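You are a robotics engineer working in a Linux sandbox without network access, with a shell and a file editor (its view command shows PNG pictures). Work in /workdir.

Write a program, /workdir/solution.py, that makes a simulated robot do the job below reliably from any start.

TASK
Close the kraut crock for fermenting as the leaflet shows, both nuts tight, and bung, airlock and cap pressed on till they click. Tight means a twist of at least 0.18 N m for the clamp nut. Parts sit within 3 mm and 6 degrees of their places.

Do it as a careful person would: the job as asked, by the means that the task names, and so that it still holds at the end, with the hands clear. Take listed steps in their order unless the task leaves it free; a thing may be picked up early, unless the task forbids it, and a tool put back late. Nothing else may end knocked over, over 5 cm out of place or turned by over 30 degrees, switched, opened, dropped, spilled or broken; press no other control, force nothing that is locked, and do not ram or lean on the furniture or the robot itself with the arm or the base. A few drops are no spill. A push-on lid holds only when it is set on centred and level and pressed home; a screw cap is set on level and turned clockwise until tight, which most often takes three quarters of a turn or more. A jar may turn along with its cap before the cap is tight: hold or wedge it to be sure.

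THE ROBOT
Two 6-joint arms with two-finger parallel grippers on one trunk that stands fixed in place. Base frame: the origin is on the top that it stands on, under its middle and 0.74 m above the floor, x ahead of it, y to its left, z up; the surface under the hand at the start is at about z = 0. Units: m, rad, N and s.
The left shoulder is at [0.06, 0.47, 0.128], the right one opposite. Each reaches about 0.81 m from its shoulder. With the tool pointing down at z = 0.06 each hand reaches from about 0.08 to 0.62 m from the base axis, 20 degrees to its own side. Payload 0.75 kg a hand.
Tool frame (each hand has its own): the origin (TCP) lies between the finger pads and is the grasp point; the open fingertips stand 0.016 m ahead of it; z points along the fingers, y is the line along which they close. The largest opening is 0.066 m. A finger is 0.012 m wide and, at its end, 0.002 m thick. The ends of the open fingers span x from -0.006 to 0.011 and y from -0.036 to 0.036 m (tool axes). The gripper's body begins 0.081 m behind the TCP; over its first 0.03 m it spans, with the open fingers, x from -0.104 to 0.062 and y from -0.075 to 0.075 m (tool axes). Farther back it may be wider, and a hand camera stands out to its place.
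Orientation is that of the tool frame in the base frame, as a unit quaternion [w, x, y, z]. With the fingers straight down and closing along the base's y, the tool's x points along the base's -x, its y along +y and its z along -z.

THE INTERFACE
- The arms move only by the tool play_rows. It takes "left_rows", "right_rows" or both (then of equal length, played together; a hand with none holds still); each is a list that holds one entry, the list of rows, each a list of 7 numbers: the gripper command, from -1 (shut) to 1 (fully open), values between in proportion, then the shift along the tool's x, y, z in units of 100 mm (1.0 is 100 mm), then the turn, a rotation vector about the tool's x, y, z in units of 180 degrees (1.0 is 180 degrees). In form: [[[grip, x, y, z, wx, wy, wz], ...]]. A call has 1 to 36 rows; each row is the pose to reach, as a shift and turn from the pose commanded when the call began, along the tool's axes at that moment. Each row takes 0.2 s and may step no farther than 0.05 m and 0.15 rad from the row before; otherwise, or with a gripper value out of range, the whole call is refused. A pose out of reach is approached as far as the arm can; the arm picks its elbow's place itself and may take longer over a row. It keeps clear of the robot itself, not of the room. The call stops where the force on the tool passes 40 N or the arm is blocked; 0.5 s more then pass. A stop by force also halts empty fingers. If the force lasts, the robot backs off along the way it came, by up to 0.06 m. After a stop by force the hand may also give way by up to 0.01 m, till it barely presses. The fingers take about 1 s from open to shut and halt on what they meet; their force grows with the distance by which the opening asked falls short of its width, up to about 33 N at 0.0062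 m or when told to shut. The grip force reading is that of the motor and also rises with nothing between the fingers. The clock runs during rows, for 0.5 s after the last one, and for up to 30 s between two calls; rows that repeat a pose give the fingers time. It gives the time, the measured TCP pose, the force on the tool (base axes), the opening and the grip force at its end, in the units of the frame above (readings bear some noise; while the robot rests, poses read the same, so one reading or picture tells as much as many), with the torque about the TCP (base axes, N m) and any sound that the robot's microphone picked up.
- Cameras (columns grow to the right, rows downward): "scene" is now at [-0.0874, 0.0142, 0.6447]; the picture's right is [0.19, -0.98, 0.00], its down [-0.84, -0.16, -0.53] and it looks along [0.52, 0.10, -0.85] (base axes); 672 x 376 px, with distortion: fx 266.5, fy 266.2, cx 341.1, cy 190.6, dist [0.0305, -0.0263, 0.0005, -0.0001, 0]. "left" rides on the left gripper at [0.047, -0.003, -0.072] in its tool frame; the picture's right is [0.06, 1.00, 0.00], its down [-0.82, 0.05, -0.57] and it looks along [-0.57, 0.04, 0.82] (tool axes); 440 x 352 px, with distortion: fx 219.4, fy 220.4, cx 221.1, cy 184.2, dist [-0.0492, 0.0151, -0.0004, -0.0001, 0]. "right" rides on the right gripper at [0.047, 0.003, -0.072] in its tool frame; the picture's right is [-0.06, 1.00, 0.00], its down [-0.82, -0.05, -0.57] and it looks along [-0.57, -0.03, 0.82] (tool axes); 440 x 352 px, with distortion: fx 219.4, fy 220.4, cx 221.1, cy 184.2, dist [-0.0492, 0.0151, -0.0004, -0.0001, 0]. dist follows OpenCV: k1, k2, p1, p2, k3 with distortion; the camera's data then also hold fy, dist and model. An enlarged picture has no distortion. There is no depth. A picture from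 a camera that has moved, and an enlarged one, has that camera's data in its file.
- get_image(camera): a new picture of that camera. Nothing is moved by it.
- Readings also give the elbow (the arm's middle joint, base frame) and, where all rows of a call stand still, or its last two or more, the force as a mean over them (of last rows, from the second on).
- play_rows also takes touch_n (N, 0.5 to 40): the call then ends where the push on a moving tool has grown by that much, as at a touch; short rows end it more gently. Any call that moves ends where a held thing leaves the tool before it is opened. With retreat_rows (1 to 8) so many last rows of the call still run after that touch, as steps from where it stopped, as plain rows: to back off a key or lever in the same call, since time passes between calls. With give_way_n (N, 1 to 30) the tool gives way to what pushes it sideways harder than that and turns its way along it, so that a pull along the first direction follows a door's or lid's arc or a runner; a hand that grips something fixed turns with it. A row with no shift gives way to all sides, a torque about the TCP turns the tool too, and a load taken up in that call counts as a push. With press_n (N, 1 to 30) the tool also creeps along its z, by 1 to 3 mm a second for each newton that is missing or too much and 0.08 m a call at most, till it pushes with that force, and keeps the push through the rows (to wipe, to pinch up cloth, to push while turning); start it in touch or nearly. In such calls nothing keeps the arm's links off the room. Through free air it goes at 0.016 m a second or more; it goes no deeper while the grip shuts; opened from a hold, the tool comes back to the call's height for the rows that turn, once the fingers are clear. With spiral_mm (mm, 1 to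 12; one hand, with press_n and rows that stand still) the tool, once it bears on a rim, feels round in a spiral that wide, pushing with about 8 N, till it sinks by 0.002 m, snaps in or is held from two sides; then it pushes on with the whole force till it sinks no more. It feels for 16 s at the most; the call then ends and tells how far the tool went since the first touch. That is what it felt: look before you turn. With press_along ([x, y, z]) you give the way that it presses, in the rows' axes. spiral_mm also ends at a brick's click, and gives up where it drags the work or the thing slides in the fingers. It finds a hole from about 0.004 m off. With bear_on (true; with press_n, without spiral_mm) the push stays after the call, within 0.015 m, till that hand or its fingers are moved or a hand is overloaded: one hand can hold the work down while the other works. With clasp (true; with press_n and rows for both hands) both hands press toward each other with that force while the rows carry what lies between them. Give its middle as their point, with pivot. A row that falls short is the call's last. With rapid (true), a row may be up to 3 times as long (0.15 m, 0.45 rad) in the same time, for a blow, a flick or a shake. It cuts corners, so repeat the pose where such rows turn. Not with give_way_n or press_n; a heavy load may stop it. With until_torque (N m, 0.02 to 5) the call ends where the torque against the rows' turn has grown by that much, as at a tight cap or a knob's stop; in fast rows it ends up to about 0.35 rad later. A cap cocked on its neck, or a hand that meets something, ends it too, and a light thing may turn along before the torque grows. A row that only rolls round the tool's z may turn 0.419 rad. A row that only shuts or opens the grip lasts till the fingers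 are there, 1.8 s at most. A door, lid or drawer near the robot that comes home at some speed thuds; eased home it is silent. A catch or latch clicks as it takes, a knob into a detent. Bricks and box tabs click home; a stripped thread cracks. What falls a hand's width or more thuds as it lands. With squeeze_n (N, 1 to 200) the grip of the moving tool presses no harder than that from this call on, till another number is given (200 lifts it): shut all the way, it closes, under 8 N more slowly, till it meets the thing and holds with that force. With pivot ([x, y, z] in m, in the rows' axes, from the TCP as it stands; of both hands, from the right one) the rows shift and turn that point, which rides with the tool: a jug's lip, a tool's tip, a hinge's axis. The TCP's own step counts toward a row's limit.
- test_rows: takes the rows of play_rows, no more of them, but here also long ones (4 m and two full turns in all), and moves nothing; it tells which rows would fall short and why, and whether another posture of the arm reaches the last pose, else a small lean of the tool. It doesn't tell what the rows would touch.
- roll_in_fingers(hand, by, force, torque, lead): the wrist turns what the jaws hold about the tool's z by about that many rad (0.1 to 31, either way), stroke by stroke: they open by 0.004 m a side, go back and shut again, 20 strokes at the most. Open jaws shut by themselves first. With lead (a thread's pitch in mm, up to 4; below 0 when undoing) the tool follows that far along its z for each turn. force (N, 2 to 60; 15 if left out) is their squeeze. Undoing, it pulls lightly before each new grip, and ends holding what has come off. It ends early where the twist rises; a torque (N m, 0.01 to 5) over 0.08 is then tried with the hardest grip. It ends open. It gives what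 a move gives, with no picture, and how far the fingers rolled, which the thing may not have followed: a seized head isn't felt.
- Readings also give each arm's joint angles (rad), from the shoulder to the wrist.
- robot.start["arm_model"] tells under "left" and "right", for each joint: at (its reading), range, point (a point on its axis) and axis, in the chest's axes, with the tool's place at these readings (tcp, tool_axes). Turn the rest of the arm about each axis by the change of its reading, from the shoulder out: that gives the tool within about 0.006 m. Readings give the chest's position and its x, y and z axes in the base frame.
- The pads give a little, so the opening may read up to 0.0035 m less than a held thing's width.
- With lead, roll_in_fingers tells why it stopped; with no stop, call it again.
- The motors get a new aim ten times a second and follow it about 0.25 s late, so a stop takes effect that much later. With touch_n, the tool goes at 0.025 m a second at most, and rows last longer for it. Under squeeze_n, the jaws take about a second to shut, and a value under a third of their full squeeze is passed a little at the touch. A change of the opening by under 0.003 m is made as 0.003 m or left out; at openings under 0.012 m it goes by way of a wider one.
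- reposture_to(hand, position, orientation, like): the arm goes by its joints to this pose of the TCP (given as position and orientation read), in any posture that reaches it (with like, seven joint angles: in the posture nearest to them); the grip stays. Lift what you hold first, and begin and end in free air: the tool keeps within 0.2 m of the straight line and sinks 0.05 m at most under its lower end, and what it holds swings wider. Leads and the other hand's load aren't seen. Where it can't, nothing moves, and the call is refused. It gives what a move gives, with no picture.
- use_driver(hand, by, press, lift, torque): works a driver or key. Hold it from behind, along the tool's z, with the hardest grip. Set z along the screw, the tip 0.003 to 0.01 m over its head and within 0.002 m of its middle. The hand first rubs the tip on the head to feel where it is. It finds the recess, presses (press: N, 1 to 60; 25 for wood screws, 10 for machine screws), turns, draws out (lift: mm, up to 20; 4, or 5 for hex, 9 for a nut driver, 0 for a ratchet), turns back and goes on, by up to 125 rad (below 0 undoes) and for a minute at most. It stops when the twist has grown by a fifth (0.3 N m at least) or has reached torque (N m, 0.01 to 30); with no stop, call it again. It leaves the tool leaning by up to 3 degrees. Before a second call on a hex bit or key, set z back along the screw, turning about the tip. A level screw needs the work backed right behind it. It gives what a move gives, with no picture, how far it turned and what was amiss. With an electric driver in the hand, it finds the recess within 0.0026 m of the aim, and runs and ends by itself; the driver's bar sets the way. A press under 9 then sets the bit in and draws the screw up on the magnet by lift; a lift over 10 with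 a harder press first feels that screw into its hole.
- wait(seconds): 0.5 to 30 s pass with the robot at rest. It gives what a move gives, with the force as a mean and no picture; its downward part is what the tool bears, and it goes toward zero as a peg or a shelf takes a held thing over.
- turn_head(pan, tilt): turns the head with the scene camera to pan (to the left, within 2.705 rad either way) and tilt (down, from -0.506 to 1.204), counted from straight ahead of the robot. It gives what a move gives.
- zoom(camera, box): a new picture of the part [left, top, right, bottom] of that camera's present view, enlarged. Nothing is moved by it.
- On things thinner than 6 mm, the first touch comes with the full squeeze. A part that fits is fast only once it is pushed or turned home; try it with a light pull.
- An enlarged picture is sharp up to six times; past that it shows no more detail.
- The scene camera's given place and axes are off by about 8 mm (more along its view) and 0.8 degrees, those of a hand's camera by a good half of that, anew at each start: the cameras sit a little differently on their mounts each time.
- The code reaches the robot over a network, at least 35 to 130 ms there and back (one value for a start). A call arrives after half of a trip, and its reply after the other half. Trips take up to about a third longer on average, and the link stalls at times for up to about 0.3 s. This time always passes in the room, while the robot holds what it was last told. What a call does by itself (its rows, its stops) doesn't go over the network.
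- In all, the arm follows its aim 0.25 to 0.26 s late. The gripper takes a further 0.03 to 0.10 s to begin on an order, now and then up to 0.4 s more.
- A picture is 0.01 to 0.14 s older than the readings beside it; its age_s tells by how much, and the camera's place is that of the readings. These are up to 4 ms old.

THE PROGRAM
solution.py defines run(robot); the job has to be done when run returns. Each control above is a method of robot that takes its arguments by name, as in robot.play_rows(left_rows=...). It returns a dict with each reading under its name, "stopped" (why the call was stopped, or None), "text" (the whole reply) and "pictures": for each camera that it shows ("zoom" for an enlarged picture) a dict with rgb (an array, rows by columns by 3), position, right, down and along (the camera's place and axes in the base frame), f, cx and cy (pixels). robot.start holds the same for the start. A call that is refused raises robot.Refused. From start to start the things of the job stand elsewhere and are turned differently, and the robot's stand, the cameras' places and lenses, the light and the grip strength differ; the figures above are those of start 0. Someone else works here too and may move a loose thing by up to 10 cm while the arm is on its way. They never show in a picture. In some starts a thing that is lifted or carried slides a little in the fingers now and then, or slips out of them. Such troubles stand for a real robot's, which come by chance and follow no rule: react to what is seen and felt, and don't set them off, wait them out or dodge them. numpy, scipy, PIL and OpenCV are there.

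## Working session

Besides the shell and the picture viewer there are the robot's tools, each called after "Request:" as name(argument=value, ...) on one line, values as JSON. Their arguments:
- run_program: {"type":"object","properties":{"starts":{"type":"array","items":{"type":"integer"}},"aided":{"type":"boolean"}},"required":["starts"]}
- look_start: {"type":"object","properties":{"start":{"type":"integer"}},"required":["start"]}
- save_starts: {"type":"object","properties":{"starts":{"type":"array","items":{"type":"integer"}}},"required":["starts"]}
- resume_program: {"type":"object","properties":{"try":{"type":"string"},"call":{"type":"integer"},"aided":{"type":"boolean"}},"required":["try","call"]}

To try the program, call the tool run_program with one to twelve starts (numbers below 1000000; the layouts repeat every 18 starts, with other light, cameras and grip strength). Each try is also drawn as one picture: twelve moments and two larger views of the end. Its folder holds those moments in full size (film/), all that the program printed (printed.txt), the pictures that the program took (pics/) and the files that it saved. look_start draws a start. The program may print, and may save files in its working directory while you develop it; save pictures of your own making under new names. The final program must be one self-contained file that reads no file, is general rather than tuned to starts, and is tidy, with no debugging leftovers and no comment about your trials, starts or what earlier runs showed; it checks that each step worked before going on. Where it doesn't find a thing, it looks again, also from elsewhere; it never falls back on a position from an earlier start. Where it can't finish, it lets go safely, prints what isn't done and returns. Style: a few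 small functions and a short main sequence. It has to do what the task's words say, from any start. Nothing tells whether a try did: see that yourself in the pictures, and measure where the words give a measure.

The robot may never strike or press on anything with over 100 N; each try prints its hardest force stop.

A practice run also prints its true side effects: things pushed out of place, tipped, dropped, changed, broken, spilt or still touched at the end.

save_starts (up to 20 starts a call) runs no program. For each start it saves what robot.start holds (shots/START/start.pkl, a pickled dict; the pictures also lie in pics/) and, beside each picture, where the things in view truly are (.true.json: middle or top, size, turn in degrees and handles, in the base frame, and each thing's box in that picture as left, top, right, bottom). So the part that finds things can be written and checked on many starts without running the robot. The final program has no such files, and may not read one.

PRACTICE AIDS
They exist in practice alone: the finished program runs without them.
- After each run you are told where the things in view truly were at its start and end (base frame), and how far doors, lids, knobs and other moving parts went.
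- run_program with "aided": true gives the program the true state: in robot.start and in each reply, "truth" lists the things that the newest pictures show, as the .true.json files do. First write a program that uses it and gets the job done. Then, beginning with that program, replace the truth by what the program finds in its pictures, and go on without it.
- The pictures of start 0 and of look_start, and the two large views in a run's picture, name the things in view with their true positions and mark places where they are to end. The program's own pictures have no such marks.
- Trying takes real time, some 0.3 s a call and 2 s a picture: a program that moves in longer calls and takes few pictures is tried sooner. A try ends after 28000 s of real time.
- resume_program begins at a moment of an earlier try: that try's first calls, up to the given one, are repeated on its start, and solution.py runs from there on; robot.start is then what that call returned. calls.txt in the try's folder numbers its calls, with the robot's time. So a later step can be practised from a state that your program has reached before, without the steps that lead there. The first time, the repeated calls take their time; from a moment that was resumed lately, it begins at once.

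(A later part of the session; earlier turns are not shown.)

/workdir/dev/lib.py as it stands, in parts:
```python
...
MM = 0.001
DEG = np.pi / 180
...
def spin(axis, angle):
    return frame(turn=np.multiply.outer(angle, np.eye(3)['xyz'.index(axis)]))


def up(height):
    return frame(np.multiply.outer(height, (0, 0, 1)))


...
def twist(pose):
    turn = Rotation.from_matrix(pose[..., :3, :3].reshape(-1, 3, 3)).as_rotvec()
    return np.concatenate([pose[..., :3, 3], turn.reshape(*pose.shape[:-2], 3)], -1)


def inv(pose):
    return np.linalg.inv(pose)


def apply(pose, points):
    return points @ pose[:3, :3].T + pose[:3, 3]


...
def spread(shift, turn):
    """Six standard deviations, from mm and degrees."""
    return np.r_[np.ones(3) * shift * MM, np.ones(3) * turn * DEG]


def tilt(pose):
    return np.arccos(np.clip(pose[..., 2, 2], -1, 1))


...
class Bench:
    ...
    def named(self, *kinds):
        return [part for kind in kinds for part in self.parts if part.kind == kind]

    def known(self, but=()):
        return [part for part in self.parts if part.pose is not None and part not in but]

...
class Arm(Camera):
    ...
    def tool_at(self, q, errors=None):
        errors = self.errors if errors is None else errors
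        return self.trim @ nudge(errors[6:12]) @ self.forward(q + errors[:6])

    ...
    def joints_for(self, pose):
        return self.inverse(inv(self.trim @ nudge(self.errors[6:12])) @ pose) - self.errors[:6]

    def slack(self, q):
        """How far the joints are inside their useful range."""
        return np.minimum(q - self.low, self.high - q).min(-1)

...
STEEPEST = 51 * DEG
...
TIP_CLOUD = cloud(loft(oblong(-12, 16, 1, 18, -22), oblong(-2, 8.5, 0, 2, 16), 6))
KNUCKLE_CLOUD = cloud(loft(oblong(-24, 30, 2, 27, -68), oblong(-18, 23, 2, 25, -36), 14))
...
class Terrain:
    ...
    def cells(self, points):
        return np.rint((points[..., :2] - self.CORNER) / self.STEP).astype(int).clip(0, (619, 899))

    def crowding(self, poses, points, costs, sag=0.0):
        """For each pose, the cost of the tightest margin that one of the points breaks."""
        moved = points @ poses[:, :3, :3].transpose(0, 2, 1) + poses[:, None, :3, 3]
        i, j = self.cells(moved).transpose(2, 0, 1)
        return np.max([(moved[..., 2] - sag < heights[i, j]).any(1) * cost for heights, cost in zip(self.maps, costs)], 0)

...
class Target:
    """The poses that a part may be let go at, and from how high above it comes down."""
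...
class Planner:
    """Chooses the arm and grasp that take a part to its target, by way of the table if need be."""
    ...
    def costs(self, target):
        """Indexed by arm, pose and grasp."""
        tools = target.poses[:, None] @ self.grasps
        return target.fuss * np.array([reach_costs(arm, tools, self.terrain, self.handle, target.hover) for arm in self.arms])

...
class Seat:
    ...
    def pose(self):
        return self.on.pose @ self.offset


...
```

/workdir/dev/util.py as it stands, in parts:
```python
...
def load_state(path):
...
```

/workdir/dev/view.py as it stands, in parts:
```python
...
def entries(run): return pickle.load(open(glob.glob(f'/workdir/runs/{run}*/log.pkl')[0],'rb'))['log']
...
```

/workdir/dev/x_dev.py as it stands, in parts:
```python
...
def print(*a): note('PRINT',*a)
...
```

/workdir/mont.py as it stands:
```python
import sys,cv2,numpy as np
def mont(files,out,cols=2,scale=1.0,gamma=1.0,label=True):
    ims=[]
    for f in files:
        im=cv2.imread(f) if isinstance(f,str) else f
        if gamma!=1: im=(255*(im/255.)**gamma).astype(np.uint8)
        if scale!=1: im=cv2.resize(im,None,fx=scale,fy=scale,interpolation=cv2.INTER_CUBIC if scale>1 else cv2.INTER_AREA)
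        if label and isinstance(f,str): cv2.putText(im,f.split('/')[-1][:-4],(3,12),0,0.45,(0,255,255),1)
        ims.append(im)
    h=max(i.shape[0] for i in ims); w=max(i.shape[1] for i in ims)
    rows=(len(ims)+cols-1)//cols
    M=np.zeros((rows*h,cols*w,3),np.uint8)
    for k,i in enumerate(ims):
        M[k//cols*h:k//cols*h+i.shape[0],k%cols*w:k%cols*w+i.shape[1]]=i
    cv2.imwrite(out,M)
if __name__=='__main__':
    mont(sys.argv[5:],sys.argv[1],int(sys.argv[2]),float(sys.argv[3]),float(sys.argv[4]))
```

```bash
cd /workdir && cut -c1-190 runs/029_start7/notes.txt | head -170; cat tmp/p1.py; ls runs | tail -12; du -sh runs
```

```text
[62] == saved ready
[77] picked grid left cost 0.0 lean 0 w 12.5 [-0.4 -0.2  0.3 -0.3 -0.  -0.1]
[81]  sight grid l 0.71 0.82 [  2.3  -0.3 145.2] true [  2.  -1. 145.] 1 mis [ 2.3 51.6  1. ] trim [-0.6 -0.  -0.4]
[84]  sight grid l 0.72 0.8 [  0.7  -0.8 145.1] true [  1.  -1. 145.] 0 mis [ 1.1 51.5  0.1] trim [-0.5 -0.1 -0.5]
[90]  sight grid l 0.71 0.81 [  0.6  -0.7 132.4] true [  1.  -1. 132.] 1 mis [ 0.9 38.8  0.9] trim [-0.8 -0.1 -0.4]
[93]  sight grid l 0.7 0.75 [ 0.2 -2.  97.9] true [ 1. -2. 98.] 1 mis [2.  4.3 0.3] trim [-1.1  0.  -0.2]
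[104]  sight grid l 0.69 0.8 [ 0.7 -0.4 94.5] true [ 1. -1. 94.] 0 mis [0.9 0.9 0.5] trim [-0.9 -0.  -0.2]
[104] == saved grid
[123] picked stone left cost 0.7 lean 0 w 14.6 [-0.3  0.4  0.5 -0.2 -0.4  0.6]
[127]  sight stone l 0.86 0.83 [ -0.4  27.5 146.3] true [ -0.5  27.  145. ] 1 mis [ 2.2 52.6  0.8] trim [-0.5 -0.3 -0.2]
[131]  sight stone l 0.84 0.8 [ -0.9  28.9 142.5] true [ -1.5  29.  142. ] 0 mis [ 1.2 48.8  0.4] trim [-0.8 -0.2 -0.2]
[140]  sight stone l 0.85 0.79 [ -0.1  29.4 128.1] true [ -0.5  29.  127. ] 1 mis [ 0.3 34.4  0.7] trim [-0.7  0.1 -0.3]
[143]  sight stone l 0.69 0.76 [ 0.6 28.5 99.1] true [ 0.5 28.  99. ] 0 mis [1.3 5.4 0.7] trim [-0.7 -0.1 -0.3]
[155]  sight stone l 0.73 0.77 [-0.5 29.2 94.6] true [ 0.5 28.  94. ] 0 mis [0.7 0.9 1.5] trim [-0.6  0.2 -0.5]
[155] == saved stone1
[174] picked stone left cost 0.7 lean 0 w 14.6 [ 0.6  0.  -0.9  1.1  0.8  0.1]
[179]  sight stone l 0.77 0.8 [  0.8 -30.9 147.2] true [  0.5 -31.  147. ] 1 mis [ 1.5 53.5  0.4] trim [-0.3  0.   0. ]
[182]  sight stone l 0.74 0.8 [ -0.2 -30.2 141.7] true [ -0.5 -30.  142. ] 0 mis [ 0.6 48.   0.6] trim [-0.5 -0.2 -0.3]
[191]  sight stone l 0.67 0.78 [  0.2 -29.8 128.3] true [  0.5 -30.  128. ] 2 mis [ 0.2 34.6  1. ] trim [-0.5  0.2 -0. ]
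[194]  sight stone l 0.72 0.75 [  1.6 -30.1 101. ] true [  1.5 -30.  101. ] 1 mis [1.7 7.3 0.3] trim [-1.2 -0.1 -0.2]
[204]  sight stone l 0.7 0.77 [  1.1 -29.7  93.7] true [  0.5 -30.   94. ] 0 mis [1.1 0.  0.5] trim [-0.5 -0.  -0.3]
[204] == saved stone2
[222] picked seal left cost 0.6 lean 1 w 7.2 [-2.4 -1.   0.2  0.4  0.2  1.8]
[227]  sight seal l 0.55 0.75 [  0.1  -2.2 129.5] true [  0.  -2. 129.] 1 mis [ 2.2 10.8  1. ] trim [-0.8  0.  -0.5]
[230]  sight seal l 0.6 0.76 [  1.2  -0.3 130.7] true [  2.   0. 131.] 0 mis [ 1.3 12.   0.5] trim [-0.7  0.2 -0.7]
[239]  sight seal l 0.61 0.74 [  0.   -0.6 119.5] true [  0.  -1. 120.] 1 mis [0.6 0.8 0.6] trim [-0.6  0.1 -0.7]
[243]  sight seal l 0.58 0.76 [  0.1  -0.3 118.5] true [  0.  -1. 119.] 0 mis [ 0.3 -0.2  0.3] trim [-0.7 -0.2 -0.5]
[243] == saved seal
[262] picked lid right cost 2.6 lean 0 w 43.2 [-0.  -0.9  0.7  0.1  0.5 -0.2]
[294] picked lid left cost 1.1 lean 19 w 43.0 [ 0.1  0.5 -0.2  0.2  0.3  0.3]
[298]  sight lid l 0.92 0.8 [ -0.5   0.4 177.8] true [ -0.  -0. 178.] 1 mis [ 0.7 42.   1. ] trim [-1.3 -0.1 -0.1]
[301]  sight lid l 0.91 0.8 [  0.6   0.7 172.7] true [  1.   0. 173.] 0 mis [ 0.9 36.9  0.9] trim [-1.   0.1 -0.2]
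[308]  sight lid l 0.92 0.79 [  0.7  -0.6 155.4] true [  0.  -1. 156.] 1 mis [ 0.9 19.6  1.1] trim [-1.3 -0.1 -0.3]
[315]  sight lid l 0.95 0.84 [  1.2  -0.8 135.6] true [  1.  -1. 136.] 0 mis [ 1.4 -0.2  0.5] trim [-0.6  0.  -0.4]
[315] == saved lid
[334] picked nut left cost 0.1 lean 0 w 26.4 [-0.6  0.1 -1.7  1.1 -0.3 -0.1]
[339]  sight nut l 0.84 0.86 [ 81.1  -0.5 163.7] true [ 80.   -0.6 164. ] 1 mis [ 1.2 15.9  1.8] trim [-0.5 -0.4  0.1]
[343]  sight nut l 0.89 0.85 [ 81.7  -0.  161.9] true [ 80.    1.4 164. ] 3 mis [ 1.7 14.1  2.2] trim [-0.7 -0.3  0.3]
[347]  sight nut l 0.9 0.85 [ 80.3  -0.1 158.4] true [ 79.    0.4 160. ] 1 mis [ 0.3 10.6  0.8] trim [-0.7 -0.2  0.4]
[357]  sight nut l 0.81 0.85 [ 81.9  -1.1 146.2] true [ 80.    0.4 148. ] 0 mis [ 2.2 -1.6  0.3] trim [-0.6 -0.3  0.5]
[361]  sight nut l 0.83 0.86 [ 80.4  -0.3 148.7] true [ 80.    0.4 148. ] 0 mis [0.5 0.9 0.4] trim [-0.7 -0.4  0.5]
[361] == saved nut1
[369] stroke left 32 0.0
[375]  sight nut l 0.82 0.86 [ 80.4   0.6 148.4] true [ 80.    0.4 148. ] 0 mis [0.7 0.6 1.9] trim [-0.7 -0.5 -0.2]
[385] h 141.2 turn 310 dev [ 0.6 -0.  -0.9] M [0.05, -0.22, 0.04] w 0.03 lag6 6 [([452, 151, 148], 15, 0)]
[392]  sight nut l 0.79 0.85 [ 80.5   0.4 147.6] true [ 80.    0.4 148. ] 0 mis [ 0.6 -0.2  1.8] trim [-0.7 -0.5 -0.6]
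[402] h 140.4 turn 310 dev [ 0.6  1.1 -0.6] M [0.43, 0.25, 0.04] w 0.03 lag6 9 [([452, 152, 147], 65, 0)]
[409]  sight nut l 0.8 0.86 [ 80.3   0.2 146.5] true [ 80.    1.4 147. ] 0 mis [ 0.3 -1.3  2. ] trim [-0.5 -0.6 -0.6]
[417] h 139.2 turn 310 dev [ 0.1  1.3 -0.8] M [-0.53, -0.36, 0.11] w 0.03 lag6 7 [([452, 153, 146], 117, 0)]
[424]  sight nut l 0.74 0.84 [ 80.4   0.2 145.7] true [ 80.   0. 146.] 0 mis [ 0.4 -2.1  0.7] trim [-0.7 -0.4 -0.8]
[431] h 138.5 turn 310 dev [ 0.8  1.1 -0.7] M [-0.35, -0.53, 0.07] w 0.03 lag6 5 [([452, 154, 145], 167, 0)]
[438]  sight nut l 0.74 0.86 [ 80.4   0.2 144.8] true [ 80.   1. 145.] 0 mis [ 0.5 -3.   0.8] trim [-0.6 -0.4 -0.9]
[446] h 137.5 turn 310 dev [ 0.5  0.6 -0.9] M [0.63, 0.26, 0.03] w 0.03 lag6 5 [([452, 154, 144], -143, 0)]
[452] == saved run1
[473] picked nut left cost 0.7 lean 10 w 26.9 [ 0.6 -0.2 -0.7  0.6 -0.6 -0.1]
[478]  sight nut l 0.82 0.77 [-80.   -0.4 170.5] true [-80.    0.4 171. ] 0 mis [ 0.4 22.7  0.8] trim [-0.4  0.5 -0. ]
[481]  sight nut l 0.79 0.76 [-80.5  -1.2 165.5] true [-81.   -0.6 167. ] 0 mis [ 1.3 17.7  1.5] trim [-0.1  0.6 -0. ]
[490]  sight nut l 0.85 0.69 [-79.3  -0.8 148.8] true [-80.    0.4 151. ] 2 mis [1.1 1.  3.6] trim [-0.4  0.4  0.1]
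[495]  sight nut l 0.82 0.76 [-79.6   0.2 147.5] true [-80.    0.4 148. ] 0 mis [ 0.4 -0.3  0.5] trim [-0.1  0.4 -0.1]
[495] == saved nut2
[503] stroke left 32 0.0
[509]  sight nut l 0.73 0.74 [-80.2   1.2 147.2] true [-80.    0.4 148. ] 0 mis [ 1.2 -0.6  1. ] trim [-0.5 -0.3  0. ]
[518] h 139.9 turn 310 dev [ 0.7  0.4 -0.9] M [-0.29, -0.26, 0.05] w 0.03 lag6 8 [([292, 152, 148], -27, 0)]
[525]  sight nut l 0.7 0.75 [-80.2   0.8 147. ] true [-80.    0.4 148. ] 0 mis [ 0.8 -0.8  1.6] trim [-0.7 -0.6 -0.1]
[533] h 139.7 turn 310 dev [ 0.3  0.1 -0.7] M [-0.13, 0.11, 0.09] w 0.03 lag6 11 [([292, 152, 147], 24, 0)]
[540]  sight nut l 0.73 0.77 [-79.8   0.3 146.8] true [-80.    0.4 147. ] 0 mis [ 0.4 -1.   1.3] trim [-0.7 -0.2 -0.2]
[547] h 139.5 turn 310 dev [ 0.5 -0.1 -0.7] M [-0.41, -0.16, 0.09] w 0.03 lag6 9 [([292, 151, 146], 74, 0)]
[554]  sight nut l 0.74 0.73 [-79.8  -0.1 146.5] true [-80.   -0.6 146. ] 0 mis [ 0.3 -1.3  1. ] trim [-0.7 -0.3 -0. ]
[560] h 139.2 turn 310 dev [-0.  -0.9 -0.8] M [-0.38, -0.09, 0.11] w 0.03 lag6 12 [([292, 151, 145], 125, 0)]
[567]  sight nut l 0.76 0.8 [-80.    0.  145.3] true [-80.   -0.6 145. ] 0 mis [ 0.  -2.5  0.7] trim [-0.7 -0.5 -0.1]
[574] h 138.0 turn 310 dev [ 0.  -0.3 -0.8] M [-0.2, -0.04, 0.09] w 0.03 lag6 7 [([292, 150, 144], 175, 0)]
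[581]  sight nut l 0.66 0.75 [-79.8  -0.  144.6] true [-80.    0.8 144. ] 0 mis [ 0.2 -3.2  0.6] trim [-0.7 -0.4 -0.3]
[588] h 137.3 turn 310 dev [ 0.4 -0.2 -0.8] M [-0.01, 0.17, 0.09] w 0.03 lag6 11 [([291, 150, 143], -135, 0)]
[595]  sight nut l 0.69 0.75 [-79.7  -0.2 143.9] true [-80.    0.8 143. ] 0 mis [ 0.4 -3.9  0.3] trim [-0.7 -0.3 -0.3]
[602] h 136.6 turn 310 dev [ 0.4 -0.3 -0.8] M [-0.3, 0.01, 0.11] w 0.03 lag6 9 [([291, 149, 142], -83, 0)]
[609]  sight nut l 0.7 0.79 [-79.7  -0.1 142.9] true [-80.1  -0.2 142. ] 0 mis [ 0.3 -4.9  0.5] trim [-0.2 -0.2 -0.3]
[612] STOP stopped in row 16 (left hand): the torque grew by the amount asked
[613] h 135.6 turn 72 dev [-0.7  0.5 -0.3] M [-0.1, -0.15, -0.34] w 0.03 lag6 0 [([291, 149, 142], -152, 0)]
[617]  sight nut l 0.67 0.8 [-79.5  -0.2 142.8] true [-80.1  -0.2 142. ] 0 mis [ 0.6 -5.   0.4] trim [-0.1 -0.2 -0.5]
[623] STOP stopped in row 4 (left hand): the torque grew by the amount asked
[624] h 135.5 turn 1 dev [ 0.  -0.  -0.1] M [-0.05, 0.01, -0.26] w 0.03 lag6 0 [([291, 149, 142], -154, 0)]
[627] == saved tight2
[636] stroke left 32 0.0
[642]  sight nut l 0.74 0.86 [ 80.9   0.3 143.9] true [ 80.1   0.2 144. ] 0 mis [ 1.  -3.9  1.8] trim [-0.2 -0.4 -0.7]
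[653] h 136.6 turn 310 dev [ 1.  -0.2 -0.6] M [-0.46, -0.35, 0.07] w 0.03 lag6 10 [([451, 155, 143], -91, 0)]
[660]  sight nut l 0.78 0.87 [ 80.8   0.1 143. ] true [ 80.1   0.2 143. ] 0 mis [ 0.8 -4.8  0.8] trim [-0.5 -0.4 -0.9]
[667] h 135.8 turn 308 dev [ 2.1 -0.7 -0.4] M [0.23, 0.34, 0.48] w 0.03 lag6 36 [([451, 155, 143], -32, 0)]
[674]  sight nut l 0.75 0.85 [ 80.9   0.  142.3] true [ 80.1   0.2 142. ] 0 mis [ 0.9 -5.5  0.5] trim [-0.7 -0.3 -1. ]
[677] STOP stopped in row 3 (left hand): the torque grew by the amount asked
[678] h 135.1 turn 7 dev [ 0.1 -0.4 -0.1] M [0.16, 0.24, -0.21] w 0.03 lag6 0 [([451, 155, 142], -30, 0)]
[682]  sight nut l 0.77 0.85 [ 80.5   0.3 142.1] true [ 80.1   0.2 142. ] 0 mis [ 0.6 -5.7  0.9] trim [-0.5 -0.4 -0.9]
[689] STOP stopped in row 7 (left hand): the torque grew by the amount asked
[690] h 134.9 turn 10 dev [ 0.3 -0.9  0.1] M [-0.1, -0.24, -0.11] w 0.03 lag6 0 [([451, 155, 142], -32, 0)]
[693] == saved tight1
[702] stroke left 32 0.0
[708]  sight nut l 0.76 0.78 [-79.7  -0.5 143.5] true [-80.    0.8 142. ] 0 mis [ 0.6 -4.3  0.1] trim [-0.6 -0.6  0.1]
[711] STOP stopped in row 3 (left hand): the torque grew by the amount asked
[712] h 136.2 turn 3 dev [ 0.1  0.1 -0. ] M [0.07, 0.0, -0.34] w 0.03 lag6 0 [([291, 150, 142], -154, 0)]
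[716]  sight nut l 0.67 0.76 [-79.6  -0.1 143.1] true [-80.    0.8 142. ] 0 mis [ 0.4 -4.7  0.7] trim [-0.6 -0.3 -0. ]
[723] STOP stopped in row 5 (left hand): the torque grew by the amount asked
[724] h 135.8 turn 4 dev [ 0.2 -0.7  0.3] M [0.1, -0.01, -0.13] w 0.03 lag6 0 [([291, 150, 142], -154, 0)]
[727] == saved again2
[740] PRINT bung: the bung is not where it was
[763] picked bung right cost 1.8 lean 9 w 26.6 [ 1.2  0.8  0.2  0.3 -2.3 40. ]
[787] picked bung left cost 0.1 lean 1 w 26.4 [ -0.6  -0.3  -1.9  -0.9  -0.1 -99.6]
[791]  sight bung l 0.82 0.81 [  2.3  -2.1 177.2] true [  1.9  -2.1 178. ] 1 mis [ 2.  28.   1.7] trim [-0.5  0.2 -0.1]
[794]  sight bung l 0.73 0.79 [  1.6  -1.9 168.3] true [  0.9  -2.  168. ] 0 mis [ 1.4 19.1  4.9] trim [-0.6 -0.1  0.2]
[802]  sight bung l 0.71 0.79 [  1.3  -0.8 165.3] true [  2.   -1.1 164. ] 4 mis [ 0.4 16.   0.4] trim [-0.7 -0.1  0. ]
[810]  sight bung l 0.74 0.78 [  1.6  -0.9 151.8] true [  1.  -1. 151.] 6 mis [0.6 2.6 1.4] trim [-0.8 -0.3  0.1]
[814]  sight bung l 0.79 0.81 [  1.2  -1.  149.5] true [  1.  -1. 150.] 0 mis [0.2 0.3 0.2] trim [-0.4  0.   0.1]
[821]   press 0 [ 0.3 -1.   4.5] Fz 5.9
[822]   press 6 [ 0.  -0.4  1.3] Fz 19.6
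[823]   press 10 [ 0.2 -0.5  1. ] Fz 24.1
[824] SOUND heard: snap
[824]   press 14 [ 0.  -0.3  0.1] Fz 21.7
[828]  sight bung l 0.82 0.8 [  1.1  -1.  148.5] true [  1.  -1. 149.] 0 mis [ 0.2 -0.8  0.3] trim [-0.5 -0.1  0. ]
[828] == saved bung
[841] PRINT cup: the cup is not where it was
[858] PRINT cup: the cup is not where it was
[881] picked cup right cost 8.4 lean 19 w 31.7 [-3.6 -1.1  0.  -1.5  4.5 -0.2]
[905] picked cup left cost 5.8 lean 49 w 31.7 [ 0.1  0.  -2.3 -0.6 -0.   0.6]
[911]  sight cup l 0.7 0.76 [  2.5  -0.5 201.2] true [  2.   -0.1 220. ] 179 mis [ 1.8 28.8  0.9] trim [-1.  -0.7 -0.1]
[914]  sight cup l 0.73 0.78 [  0.6  -0.2 197.4] true [  1.  -0. 216.] 180 mis [ 0.5 25.   0.3] trim [-1.1 -0.5 -0.1]
[921]  sight cup l 0.74 0.79 [  1.5  -1.8 181.7] true [  1.9  -2.1 200. ] 179 mis [1.2 9.3 1.2] trim [-1.1 -0.5 -0.1]
[922]   press 0 [ 0.4 -1.3 -0.7] Fz 7.8
[923]   press 6 [ 0.2 -1.7 -0.8] Fz 19.7
[924]   press 10 [ 0.2 -1.8 -0.9] Fz 21.7
[925]   press 14 [ 0.1 -1.9 -1. ] Fz 23.2
[926]   press 18 [-0.1 -1.9 -1.1] Fz 29.9
[927] STOP stopped in row 3 (left hand): the force on the tool passed its limit at 40 N (the readings are from after the 
[927]   press 22 [-0.6 -2.4 -1. ] Fz 3.1
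[932]  sight cup l 0.8 0.77 [  1.7  -3.4 171.2] true [  1.9  -3.1 190. ] 180 mis [ 2.7 -1.3  0.3] trim [-0.9 -0.4 -0.3]
[932] PRINT cup: the cup does not sit right
[952] picked cup left cost 0.0 lean 0 w 31.7 [-2.   1.7 -0.1  1.3  1.1 -0. ]
[956]  sight cup l 0.77 0.79 [  0.1  -1.6 205.5] true [ -0.  -1. 224.] 178 mis [ 1.1 33.   0.5] trim [-0.7 -0.1 -0.1]
[959]  sight cup l 0.76 0.77 [  1.7   0.  199.7] true [  2.   -0.1 218. ] 178 mis [ 1.3 27.3  0.5] trim [-0.4  0.   0. ]
[967]  sight cup l 0.75 0.79 [  2.3  -1.6 182.1] true [  2.9  -2.1 201. ] 180 mis [1.7 9.6 0.9] trim [-0.4  0.   0. ]
[968]   press 0 [ 1.7 -1.6 -1. ] Fz 8.9
[969]   press 6 [ 1.6 -1.4 -1.1] Fz 10.7
[970]   press 10 [ 1.8 -1.5 -1.4] Fz 19.1
[971]   press 14 [ 1.9 -1.8 -1.9] Fz 32.8
[972]   press 18 [ 1.8 -1.7 -2. ] Fz 25.5
[973]   press 22 [ 1.6 -1.7 -2.3] Fz 35.1
[974]   press 25 [ -0.    0.2 -15.6] Fz 26.8
[979]  sight cup l 0.79 0.78 [  1.5  -3.6 171.4] true [  1.9  -4.1 190. ] 180 mis [ 2.8 -1.1  0.6] trim [-0.7  0.1 -0.1]
[979] PRINT cup: the cup does not sit right
[1000] picked cup left cost 0.0 lean 0 w 31.7 [-1.2  0.6  0.5  1.2  1.1 -0.1]
[1004]  sight cup l 0.75 0.78 [  1.4  -2.7 205.1] true [  0.9  -3.  224. ] 178 mis [ 2.3 32.7  0.6] trim [-0.6 -0.   0.1]
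[1007]  sight cup l 0.75 0.79 [  1.1  -0.8 198.6] true [  1.  -1. 217.] 178 mis [ 0.5 26.2  0.3] trim [-0.7 -0.1  0.1]
[1013]  sight cup l 0.76 0.8 [  2.1  -1.6 182. ] true [  2.9  -2.1 200. ] 180 mis [1.5 9.5 1. ] trim [-0.7 -0.3 -0. ]
[1014]   press 0 [ 0.6 -0.6 -1.1] Fz 8.7
[1015]   press 6 [ 0.4 -0.4 -1.3] Fz 11.3
[1016]   press 10 [ 0.4 -0.3 -1.6] Fz 21.3
[1017]   press 14 [ 0.6 -0.4 -1.9] Fz 26.5
[1018]   press 18 [ 0.6 -0.4 -2. ] Fz 27.1
[1019]   press 22 [ 0.5 -0.1 -2.3] Fz 33.6
[1020]   press 25 [ -0.7   0.9 -14.1] Fz 27.3
[1025]  sight cup l 0.82 0.78 [  1.   -0.6 171.4] true [  1.  -1. 190.] 180 mis [ 0.2 -1.1  0.9] trim [-0.6 -0.  -0.1]
[1025] PRINT cup: the cup did not click
[1045] picked cup left cost 0.0 lean 1 w 31.7 [-0.4  0.1 -0.6  0.5  0.2 -0. ]
[1049]  sight cup l 0.75 0.77 [  0.9  -2.1 204.6] true [  0.9  -2.  223. ] 178 mis [ 1.5 32.2  1. ] trim [-0.7 -0.2  0. ]
[1052]  sight cup l 0.74 0.78 [ -0.   -0.5 198.4] true [  0.   0. 217.] 179 mis [ 0.7 26.   0.4] trim [-0.3  0.1  0.1]
[1057]  sight cup l 0.73 0.79 [  0.7  -1.4 179.1] true [  0.9  -2.  197. ] 179 mis [0.6 6.7 2.1] trim [-0.6 -0.1  0.1]
[1058]   press 0 [ 0.4 -1.2 -0.8] Fz 10.3
[1059]   press 6 [ 0.6 -1.1 -1. ] Fz 11.9
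[1060]   press 10 [ 0.6 -1.1 -1.2] Fz 25.0
[1061]   press 14 [ 0.6 -0.9 -1.5] Fz 33.9
[1062]   press 18 [ 0.6 -0.9 -1.6] Fz 27.1
[1063]   press 22 [-0.1 -0.4 -8.2] Fz 29.1
[1064]   press 25 [-0.3 -0.2 -8.5] Fz 31.8
import sys; sys.path.insert(0,'dev')
from util import *
import lib
def mkbench(k):
    arms=[Arm(Fake,s) for s in('left','right')]
    b=Bench(None,arms)
    for t in LAY[k]:
        n,T=true_pose(t)
        p=[p for p in b.named(n) if p.pose is None][0]; p.pose=T
    return b
def seats(b):
    c=b.crock.pose; z=lambda h:up(h*MM)
    st=b.named('stone'); nu=b.named('nut')
    return [(b.named('grid')[0],c@z(74.6),.06),(st[0],c@z(78.4),.057),(st[1],c@z(78.4)@spin('z',np.pi),.057),(b.named("seal")[0],c@z(121.5),.04),(b.named('lid')[0],c@z(124.7),.037),
      (nu[0],c@frame((.08,0,.145)),.02),(nu[1],c@frame((-.08,0,.145)),.02),(b.named('bung')[0],c@z(137.5),.025),(b.named('cup')[0],c@z(141.5),.03),(b.named('bell')[0],c@z(180),.03),(b.named('cap')[0],c@z(193),.02)]
if __name__=='__main__':
  for k in map(int,sys.argv[1:]):
    b=mkbench(k); out=[]; t0=time.time()
    for part,T,h in seats(b):
        if part.pose is None: continue
        s=part.kind+':'
        tg=Target(twins(part.kind,T),h,2.0)
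        for i in range(4):
            try: m=Planner(b,part).first_move(tg)
            except Trouble as e: s+=' FAIL '+str(e); break
            tool=part.pose@m.grasp
            pl=Planner(b,part); c=reach_costs(m.arm,m.target.poses@m.grasp,pl.terrain,pl.opening,m.target.hover)
            P=m.target.poses[c.argmin()]
            s+=' %s%d>%d(%.1f)'%(m.arm.side[0],180-tilt(tool)/DEG+.5,180-tilt(P@m.grasp)/DEG+.5,m.cost)
            part.pose=P
            if m.target is tg: break
        part.pose=T
        out.append(s)
    print(k,'%.0fs'%(time.time()-t0),' | '.join(out),flush=True)
023_start0
024_start0
025_start0
026_start0
027_start0
027_start7
028_start0
028_start10
028_start7
029_start14
029_start5
029_start7
2.2G	runs
```

```bash
cd /workdir && cat dev/shapes_p.py tmp/r1.py tmp/r2.py; python3 - <<'E'
import sys; sys.path.insert(0,'dev')
from view import *
for run in ('029_start7','028_start10'):
    L=entries(run)
    print(run,[(e['call'],e['tag'][0],round(float(e['q']),2)) for e in L if e['kinds'][0]=='cup'][:70])
E
```

```text
from util import *
import inspect,lib
exec(inspect.getsource(lib.Shape).replace('< 0.99999]','< 2]').replace("corners[np.unique(np.round(corners / 0.005), axis=0, return_index=True)[1]]","None").replace("< 0.3) & creases","< 0.3) & creases & (norm(edges[:,2])*norm(edges[:,3])>.5)"))
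def lug(x0,x1,y,z0,z1,b):
    def rr(y,x1,c): return [(x0,-y),(x1-c,-y),(x1,-y+c),(x1,y-c),(x1-c,y),(x0,y)]
    return prism(rr(y,x1,b),z0,z1)
P=dict(
crock=dict(ri=53.3,rl=56,zl=123.4,zf=118.8,rf=66.5,fb=3,zb=110,rb=62,zk=76,lx=94,ly=14,lz0=105,lz1=115,sx=80,sr=3,sz=149,r0=55,z0=16),
lid=dict(r=69,t=11.7,rb=22,zb=25.7,rh=10,lx=94,ly=17,hx=80,hr=3.5),
grid=dict(r=51,t=3.8,rp=7,z=38),stone=dict(r=50,d=9,t=16,kx=28.2,kr=7.4,z=31),seal=dict(ro=66,ri=57.4,t=7.7),
nut=dict(r=13.9,t=14.8,rh=3.1),bung=dict(r=15,z0=12.7,z=23,rs=9.5,rs0=8.2,rh=5),bell=dict(r=10.7,z=29.3),cap=dict(r=20,z=11),
cup=dict(r=16.3,z0=19.5,z=59,rs=4.76,zr=36,wr=.7,ri=13.8),holder=dict(x=60,y=25,t=24,x1=-30,r1=10.5,x2=30,r2=5.4))
def crock(ri,rl,zl,zf,rf,fb,zb,rb,zk,lx,ly,lz0,lz1,sx,sr,sz,r0,z0):
    return Shape(lathe([(r0,0),(r0*.3+rb*.7,z0*.3),(rb,z0),(rb,zb-8),(rf-1,zb-3),(rf,zb),(rf,zf-fb),(rf-.3*fb,zf-.3*fb),(rf-fb,zf),(rl,zf),(rl,zl),(ri,zl),(ri,zk),(0,zk)]),
      block(60,lx,ly,lz0,lz1),block(-lx,-60,ly,lz0,lz1),*[lathe([(sr,lz1),(sr,sz-.6),(sr-.6,sz),(0,sz)],(s*sx,0)) for s in(-1,1)])
def lid(r,t,rb,zb,rh,lx,ly,hx,hr): return Shape(prism([(lx,ly),*arc(r,ly),(-lx,ly),(-lx,-ly),*-arc(r,ly),(lx,-ly)],0,t),lathe([(rb,t),(rb,zb),(rh,zb),(rh,t)]),bore(hr,t,hx),bore(hr,t,-hx))
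def grid(r,t,rp,z): return Shape(lathe([(0,0),(r,0),(r,t),(rp,t),(rp,z-2),(rp-.6,z-.6),(rp-2,z),(0,z)]))
def stone(r,d,t,kx,kr,z): return Shape(prism(arc(r,d),0,t),lathe([(kr,t),(kr,z-2),(kr-.6,z-.6),(kr-2,z),(0,z)],(0,kx)))
def seal(ro,ri,t): return Shape(lathe([(ri,t/2),(ri,0),(ro,0),(ro,t),(ri,t),(ri,t/2)]))
def nut(r,t,rh): return Shape(lathe([(rh,5),(rh,0),(r,0),(r,t),(rh,t),(rh,t-5)]))
def bung(r,z0,z,rs,rs0,rh): return Shape(lathe([(0,0),(rs0,0),(rs,z0),(r,z0),(r,z-.8),(r-.8,z),(rh,z),(rh,z-5)]))
def bell(r,z): return Shape(lathe([(0,0),(r,0),(r,z-1),(r-1,z),(0,z)]))
def cap(r,z): return Shape(lathe([(0,0),(r,0),(r,z-1),(r-1,z),(0,z)]))
def band(r,z,w): return lathe([(r-.1,z-w),(r+.05,z-w),(r+.05,z+w),(r-.1,z+w)])
def cup(r,z0,z,rs,zr,wr,ri): return Shape(lathe([(0,0),(rs-1,0),(rs,2),(rs,z0),(r-1,z0),(r,z0+1),(r,z),(ri,z),(ri,z0+3)]),band(r,zr,wr))
def holder(x,y,t,x1,r1,x2,r2): return Shape(block(-x,x,y,0,t),bore(r1,t,x1),bore(r2,t,x2))
import functools
@functools.lru_cache(64)
def make(n,d=None): return globals()[n](**{k:v+.0137*np.sin(i*7.+1)+(d[i] if d else 0) for i,(k,v) in enumerate(P[n].items())})
def refine(n,items,rounds=(4,3,2,2,2),sd=1.0,fixed=()):
    """items: (picture,pose,sigma6)"""
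    m=len(P[n]); mids=[apply(T,SHAPES[n].middle) for p,T,s in items]
    @functools.lru_cache(2000)
    def ps(i,x): return nudge_about(mids[i],np.array(x))@items[i][1]
    def scene(x): sh=make(n,tuple(x[:m])); return [[(sh,ps(i,tuple(x[m+6*i:m+6*i+6])))] for i in range(len(items))]
    r=fit([p for p,T,s in items],scene,np.r_[[1e-4 if k in fixed else sd for k in P[n]],np.ravel([s for p,T,s in items])],rounds)
    print(n,len(items),'q %.2f'%r.quality(),' '.join('%s=%.2f'%(k,v+d+.0137*np.sin(list(P[n]).index(k)*7.+1))+('?' if c>.1**2 else '') for (k,v),d,c in zip(P[n].items(),r.x,np.diag(r.covariance))),flush=True)
    return scene(r.x)
import sys; sys.path.insert(0,'dev')
from shapes_p import *
import shapes_p,view
items=[]
for run in ('027_start0','027_start7'):
    for e in view.entries(run):
        if e['kinds'][0]=='crock':
            p=repic(e['pic']); p.hide_behind([(SHAPES[k],T) for k,T in zip(e['kinds'][1:],e['poses'][1:])],2)
            items.append((p,e['poses'][0],spread(3,[.3,.3,1])))
items=items[::2][:14]+items[1::2][:14]+items[30::2]
def crock(ri,rl,zl,zf,rf,fb,zb,rb,zk,lx,ly,lz0,lz1,sx,sr,sz,r0,z0,rb2,c):
    return Shape(lathe([(r0,0),(r0*.3+rb2*.7,z0*.3),(rb2,z0),(rb,zb-12),(rf-2,zb-4),(rf,zb),(rf,zf-fb),(rf-.3*fb,zf-.3*fb),(rf-fb,zf),(rl+.8,zf),(rl,zf+.8),(rl,zl-c),(rl-c,zl),(ri+c,zl),(ri,zl-c),(ri,zk),(0,zk)]),
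      lug(60,lx,ly,lz0,lz1,1.5),lug(-lx,-60,ly,lz0,lz1,1.5)[:, :]*1 if 0 else lug(60,lx,ly,lz0,lz1,1.5)*(-1,-1,1),*[lathe([(sr,lz1),(sr,sz-.6),(sr-.6,sz),(0,sz)],(s*sx,0)) for s in(-1,1)])
shapes_p.crock=crock
P['crock'].update(ri=54,rl=57,zl=120,zf=115,rf=68,fb=2,zb=110,rb=63,zk=74.6,lx=93.5,ly=14,lz0=103,lz1=114,sx=80,sr=2.9,sz=148.7,r0=55,z0=16,rb2=63,c=.7)
sc=refine('crock',items,(6,5,4,3,2,2),fixed=('sx','sz','zf','c'))
ims=[overlay(items[i][0],sc[i],2) for i in (3,16)]
view.sheet([i[150:750,300:1200] if i.shape[1]>1000 else i[:600] for i in ims],2)
import sys; sys.path.insert(0,'dev')
from shapes_p import *
import shapes_p,view
def gather(kind,runs,sg=spread(3,1),qmin=.5,most=30):
    items=[]
    for run in runs:
        for e in view.entries(run):
            if kind in e['kinds'] and e['q']>qmin:
                i=e['kinds'].index(kind); p=repic(e['pic']); p.hide_behind([(SHAPES[k],T) for j,(k,T) in enumerate(zip(e['kinds'],e['poses'])) if j!=i],2)
                items.append((p,e['poses'][i],sg))
    return items[::len(items)//most+1]
if __name__=='__main__':
  runs=['017_start0','027_start7','027_start0','025_start0','024_start0']
  P['seal'].update(ro=66,ri=58,t=7.8)
  it=gather('seal',runs); sc=refine('seal',it,(4,3,2,2),fixed=('ro',))
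  ims=[overlay(it[i][0],sc[i],1.5) for i in (0,1,2,3)]
  view.sheet(ims,2)
  P['lid'].update(t=12,zb=26); refine('lid',gather('lid',runs),fixed=('hx',))
  P['stone'].update(t=14.2,z=30.6); refine('stone',gather('stone',runs[1:3]),fixed=('r',))
  refine('grid',gather('grid',runs[1:3]),fixed=('r',))
029_start7 [(841, 'm', 0.4), (853, 'm', 0.31), (853, 'm', 0.42), (858, 'm', 0.38), (870, 'm', 0.29), (870, 'm', 0.4), (871, 'm', 0.28), (871, 'm', 0.43), (876, 'm', 0.42), (881, 'm', 0.48), (900, 'm', 0.58), (905, 'm', 0.53), (911, 's', 0.7), (911, 's', 0.76), (914, 's', 0.73), (914, 's', 0.78), (921, 's', 0.74), (921, 's', 0.79), (932, 's', 0.8), (932, 's', 0.77), (946, 'm', 0.66), (952, 'm', 0.58), (956, 's', 0.77), (956, 's', 0.79), (959, 's', 0.76), (959, 's', 0.77), (967, 's', 0.75), (967, 's', 0.79), (979, 's', 0.79), (979, 's', 0.78), (993, 'm', 0.71), (1000, 'm', 0.54), (1004, 's', 0.75), (1004, 's', 0.78), (1007, 's', 0.75), (1007, 's', 0.79), (1013, 's', 0.76), (1013, 's', 0.8), (1025, 's', 0.82), (1025, 's', 0.78), (1039, 'm', 0.76), (1045, 'm', 0.57), (1049, 's', 0.75), (1049, 's', 0.77), (1052, 's', 0.74), (1052, 's', 0.78), (1057, 's', 0.73), (1057, 's', 0.79), (1069, 's', 0.83), (1069, 's', 0.77)]
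028_start10 [(68, 'm', 0.16), (68, 'm', 0.7), (106, 'm', 0.15), (106, 'm', 0.68), (152, 'm', 0.16), (152, 'm', 0.68), (213, 'm', 0.15), (213, 'm', 0.71), (252, 'm', 0.13), (252, 'm', 0.7), (310, 'm', 0.14), (310, 'm', 0.7), (372, 'm', 0.12), (372, 'm', 0.71), (376, 'm', 0.84), (382, 'm', 0.83), (398, 'm', 0.88), (403, 'm', 0.74)]
```

```bash
cd /workdir && python3 dev/view.py 029_start7 3 0.9 853r:1 853:1 876r 876 881 911:0
```

```text
(no output)
```

View /workdir/tmp/a.png

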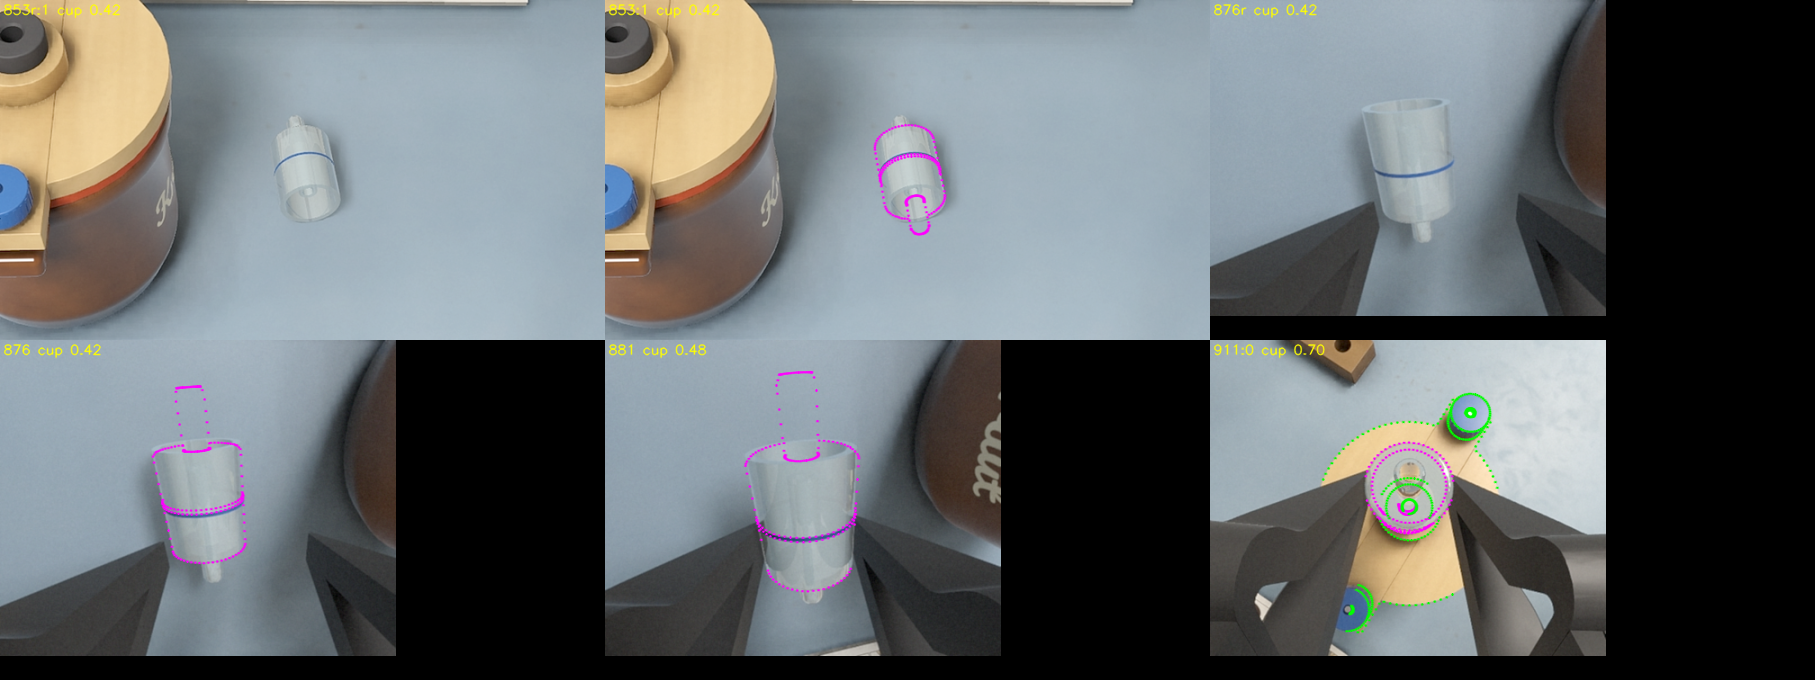

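```bash
cd /workdir && grep -H -B1 -A3 'left the tool' runs/*/notes.txt runs/*/printed.txt 2>/dev/null | cut -c1-170 | head -60; cat > tmp/s2.py <<'E'
import sys; sys.path.insert(0,'dev')
from util import *
b=load_state('runs/029_start5/state_exc.pkl')
c=b.crock; print(twist(c.pose)/spread(1,1))
st=b.named('stone')
for s in st: print(s.fitted, twist(inv(c.pose)@s.pose)/spread(1,1))
print(twist(inv(c.pose)@b.named('grid')[0].pose)/spread(1,1))
pl=Planner(b,st[1])
T=c.pose@up(.0784)@spin('z',np.pi)
tools=T@pl.grasps
for arm in b.arms:
    lean=np.pi-tilt(tools); ok=(lean<STEEPEST)&(abs(tools[:,2,1])<.36)
    q=arm.joints_for(up(.002)@tools); qa=arm.joints_for(up(.056)@tools); sl=np.minimum(arm.slack(q),arm.slack(qa))
    ok&=sl>0
    tt=arm.tool_at(q[ok])
    for name,pts,sag in(('tip',TIP_CLOUD,0),('kn',KNUCKLE_CLOUD,.008)):
        P=np.vstack([(pts+(0,o/2,0))*(1,s,1) for s in(1,-1) for o in(.0144,.026)])
        print(arm.side,name,pl.terrain.crowding(tt,P,(100,3,1),sag).astype(int).tolist())
    print(np.round(lean[ok]/DEG).astype(int).tolist())
print('pick',np.isfinite(pl.costs(Target(st[1].pose[None]))).sum((1,2)))
E
python3 tmp/s2.py
```

```text
runs/029_start14/notes.txt-[347] PRINT stone: the stone does not sit right
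runs/029_start14/notes.txt:[369] STOP stopped in row 5 (right hand): the held thing left the tool
runs/029_start14/notes.txt-[369] PRINT stone: could not lift the stone
runs/029_start14/notes.txt-[408] PRINT stone: no way to grip the stone where it is or where it goes
runs/029_start14/notes.txt-[414] PRINT stone: no way to grip the stone where it is or where it goes
--
runs/023_start0/printed.txt-[275] s [ 2.3  0.7 -9.8] -143 F [-10.7  10.3   0.3] M [-0.23, -0.29, 0.06] 6.2 lag [ 0 19 -7 -7  7 10] [([0.318, 0.194, 0.148], 44.0, 0)]
runs/023_start0/printed.txt:[284] STOP stopped in row 13 (left hand): the held thing left the tool; the commanded pose is now the measured one
runs/023_start0/printed.txt-[285] s [-4.2 -0.9 -8.9] 65 F [-2.7  1.1 -1.2] M [-0.09, -0.19, 0.04] 24.5 lag [ 0 21  6 -3  3  1] [([0.335, 0.195, 0.148], 64.0, 0)]
runs/023_start0/printed.txt-[302] s [  0.5   2.2 -11.9] -143 F [-9.6  9.8 -4.6] M [-0.01, 0.07, 0.03] 0.0 lag [  2  21 -12  -8   5  11] [([0.364, 0.187, 0.148], 172.0, 0)
runs/023_start0/printed.txt-[315] s [  1.    2.  -11.8] -143 F [-8.1  6.7 -1.7] M [0.02, 0.08, 0.06] 5.0 lag [ 1 21 -9 -5  3  7] [([0.364, 0.187, 0.148], 137.0, 0)]
--
runs/026_start0/printed.txt:[176] STOP stopped in row 6 (right hand): the held thing left the tool
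runs/026_start0/printed.txt-[177]   see lid 0.08 [-0.  -0.   0.  -0.1 -0.1 -0. ]
runs/026_start0/printed.txt-[177] EXC (Trouble('the lid is not seen in the fingers'), ['set_in', 'line_up', 'fetch', 'pick', 'measure_load'])
runs/026_start0/printed.txt-[177] == saved exc
[448.4814322  -25.98346201  -0.03284035  -0.00370287   0.00566867  28.51865207]
True [ 0.5279359   0.44461003 79.32904113 -1.54740744 -0.55524823  0.24843399]
False [-70.86030587 284.15110927   0.03576089  -0.0072046   -0.00524962 145.63002213]
[ 0.9730892  -0.61670708 75.05923574 -0.09667753 -0.16121191  0.06967354]
left tip [100, 100, 100, 100, 100, 100, 100, 100, 100, 100, 100, 100, 100, 100, 100, 100, 100, 100, 100, 100, 100, 100, 100, 100, 100, 100, 100, 100, 100, 100, 100, 100, 100, 100, 100, 100, 100]
left kn [100, 100, 100, 3, 100, 3, 100, 3, 100, 3, 100, 100, 100, 100, 100, 100, 100, 100, 100, 100, 100, 100, 3, 100, 3, 100, 3, 100, 100, 3, 100, 100, 100, 100, 100, 100, 100]
[50, 40, 50, 40, 50, 40, 50, 40, 50, 40, 50, 40, 50, 40, 50, 40, 50, 50, 50, 50, 40, 50, 40, 50, 40, 50, 40, 50, 40, 30, 50, 40, 50, 40, 50, 40, 50]
right tip [100, 100, 100, 100, 100, 100, 100, 100, 100, 100, 100, 100, 100, 100, 100, 100, 100, 100, 100, 100, 100, 100, 100, 100, 100, 100, 100, 100, 100, 100, 100, 100, 100, 100, 100, 100, 100, 100, 100, 100, 100, 100, 100, 100, 100, 100, 100, 100, 100, 100, 100, 100, 100, 100, 100, 100, 100, 100, 100, 100, 100, 100, 100, 100, 100, 100, 100, 100, 100, 100, 100, 100, 100, 100, 100, 100, 100, 100, 100, 100, 100, 100, 100, 100, 100, 100, 100, 100, 100, 100, 100, 100, 100, 100, 100, 100, 100, 100, 100, 100, 100, 100, 100, 100, 100, 100, 100, 100, 100, 100, 100, 100, 100, 100, 100, 100, 100, 100, 100, 100, 100, 100, 100, 100]
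right kn [100, 100, 3, 1, 0, 100, 100, 3, 1, 0, 100, 3, 3, 1, 0, 100, 3, 3, 1, 0, 3, 3, 1, 1, 0, 3, 3, 1, 1, 3, 3, 1, 1, 3, 3, 1, 100, 100, 3, 100, 100, 1, 3, 100, 100, 1, 3, 100, 100, 1, 3, 100, 100, 0, 1, 3, 100, 100, 0, 1, 3, 100, 100, 0, 1, 3, 100, 0, 1, 3, 100, 0, 1, 3, 100, 0, 1, 3, 3, 100, 0, 1, 3, 3, 100, 1, 1, 3, 3, 1, 1, 3, 3, 1, 1, 3, 3, 1, 3, 3, 100, 100, 100, 100, 3, 1, 100, 100, 3, 1, 100, 100, 3, 1, 100, 100, 3, 1, 0, 100, 100, 3, 1, 0]
[50, 40, 30, 20, 10, 40, 40, 30, 20, 10, 50, 40, 30, 20, 10, 50, 40, 30, 20, 10, 50, 40, 30, 20, 10, 50, 40, 30, 20, 50, 40, 30, 20, 50, 40, 30, 40, 50, 30, 40, 50, 20, 30, 40, 50, 20, 30, 40, 50, 20, 30, 40, 50, 10, 20, 30, 40, 50, 10, 20, 30, 40, 50, 10, 20, 30, 40, 10, 20, 30, 40, 10, 20, 30, 40, 10, 20, 30, 40, 50, 10, 20, 30, 40, 50, 20, 30, 40, 50, 20, 30, 40, 50, 20, 30, 40, 50, 30, 40, 50, 50, 40, 50, 40, 30, 20, 50, 40, 30, 20, 50, 40, 30, 20, 50, 40, 30, 20, 10, 50, 40, 30, 20, 10]
pick [289  25]
```

```bash
cd /workdir && cat >> tmp/s2.py <<'E'
for p in b.known(): print(p.kind,np.round(p.middle*1e3),round(tilt(p.pose)/DEG))
g=np.array([(0,y,0) for y in np.arange(-60,61,5)])*MM
i,j=pl.terrain.cells(apply(c.pose,g)).T; print(np.round(pl.terrain.maps[0][i,j]*1e3))
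arm=b.arms[1]
lean=np.pi-tilt(tools); k=np.flatnonzero((abs(lean-20*DEG)<.01)&(arm.slack(arm.joints_for(tools))>0))
for kk in k[::3]:
    tt=arm.tool_at(arm.joints_for(up(.002)@tools[kk]))
    P=apply(tt,np.vstack([(TIP_CLOUD+(0,o/2,0))*(1,s,1) for s in(1,-1) for o in(.0144,.026)]))
    i,j=pl.terrain.cells(P).T; d=pl.terrain.maps[0][i,j]-P[:,2]; print(np.round(apply(inv(c.pose),P[d.argmax()])*1e3),round(d.max()*1e3,1))
E
python3 tmp/s2.py | tail -24
```

```text
holder [ 286. -217.   12.] 0
lid [ 464. -337.   12.] 0
grid [450. -26.  94.] 0
seal [509. 307.   4.] 0
stone [434.   1.  94.] 2
stone [248. 160.  15.] 0
cap [ 143. -294.    6.] 0
bell [ 231. -458.   15.] 0
nut [ 288. -126.    7.] 0
nut [274. -46.   7.] 0
bung [ 209. -233.   12.] 0
cup [ 364. -180.   16.] 90
[118. 122.  81.  81.  81.  81.  81.  81.  81.  81. 115. 115. 115. 115. 114.  95. 111. 111. 111. 111.  95.  94.  94. 122. 122.]
[-12. -50. 111.] 10.8
[  4. -52. 116.] 6.2
[ 21. -47. 116.] 6.2
[  8.  -6. 116.] -0.5
[  1.  -6. 106.] 9.0
[-13. -50. 111.] 10.9
[  0. -53. 111.] 10.9
[ 13. -50. 111.] 10.9
[-26. -46. 120.] 1.5
[  9.  -5. 111.] 4.1
[  1. -10. 102.] 13.3
```

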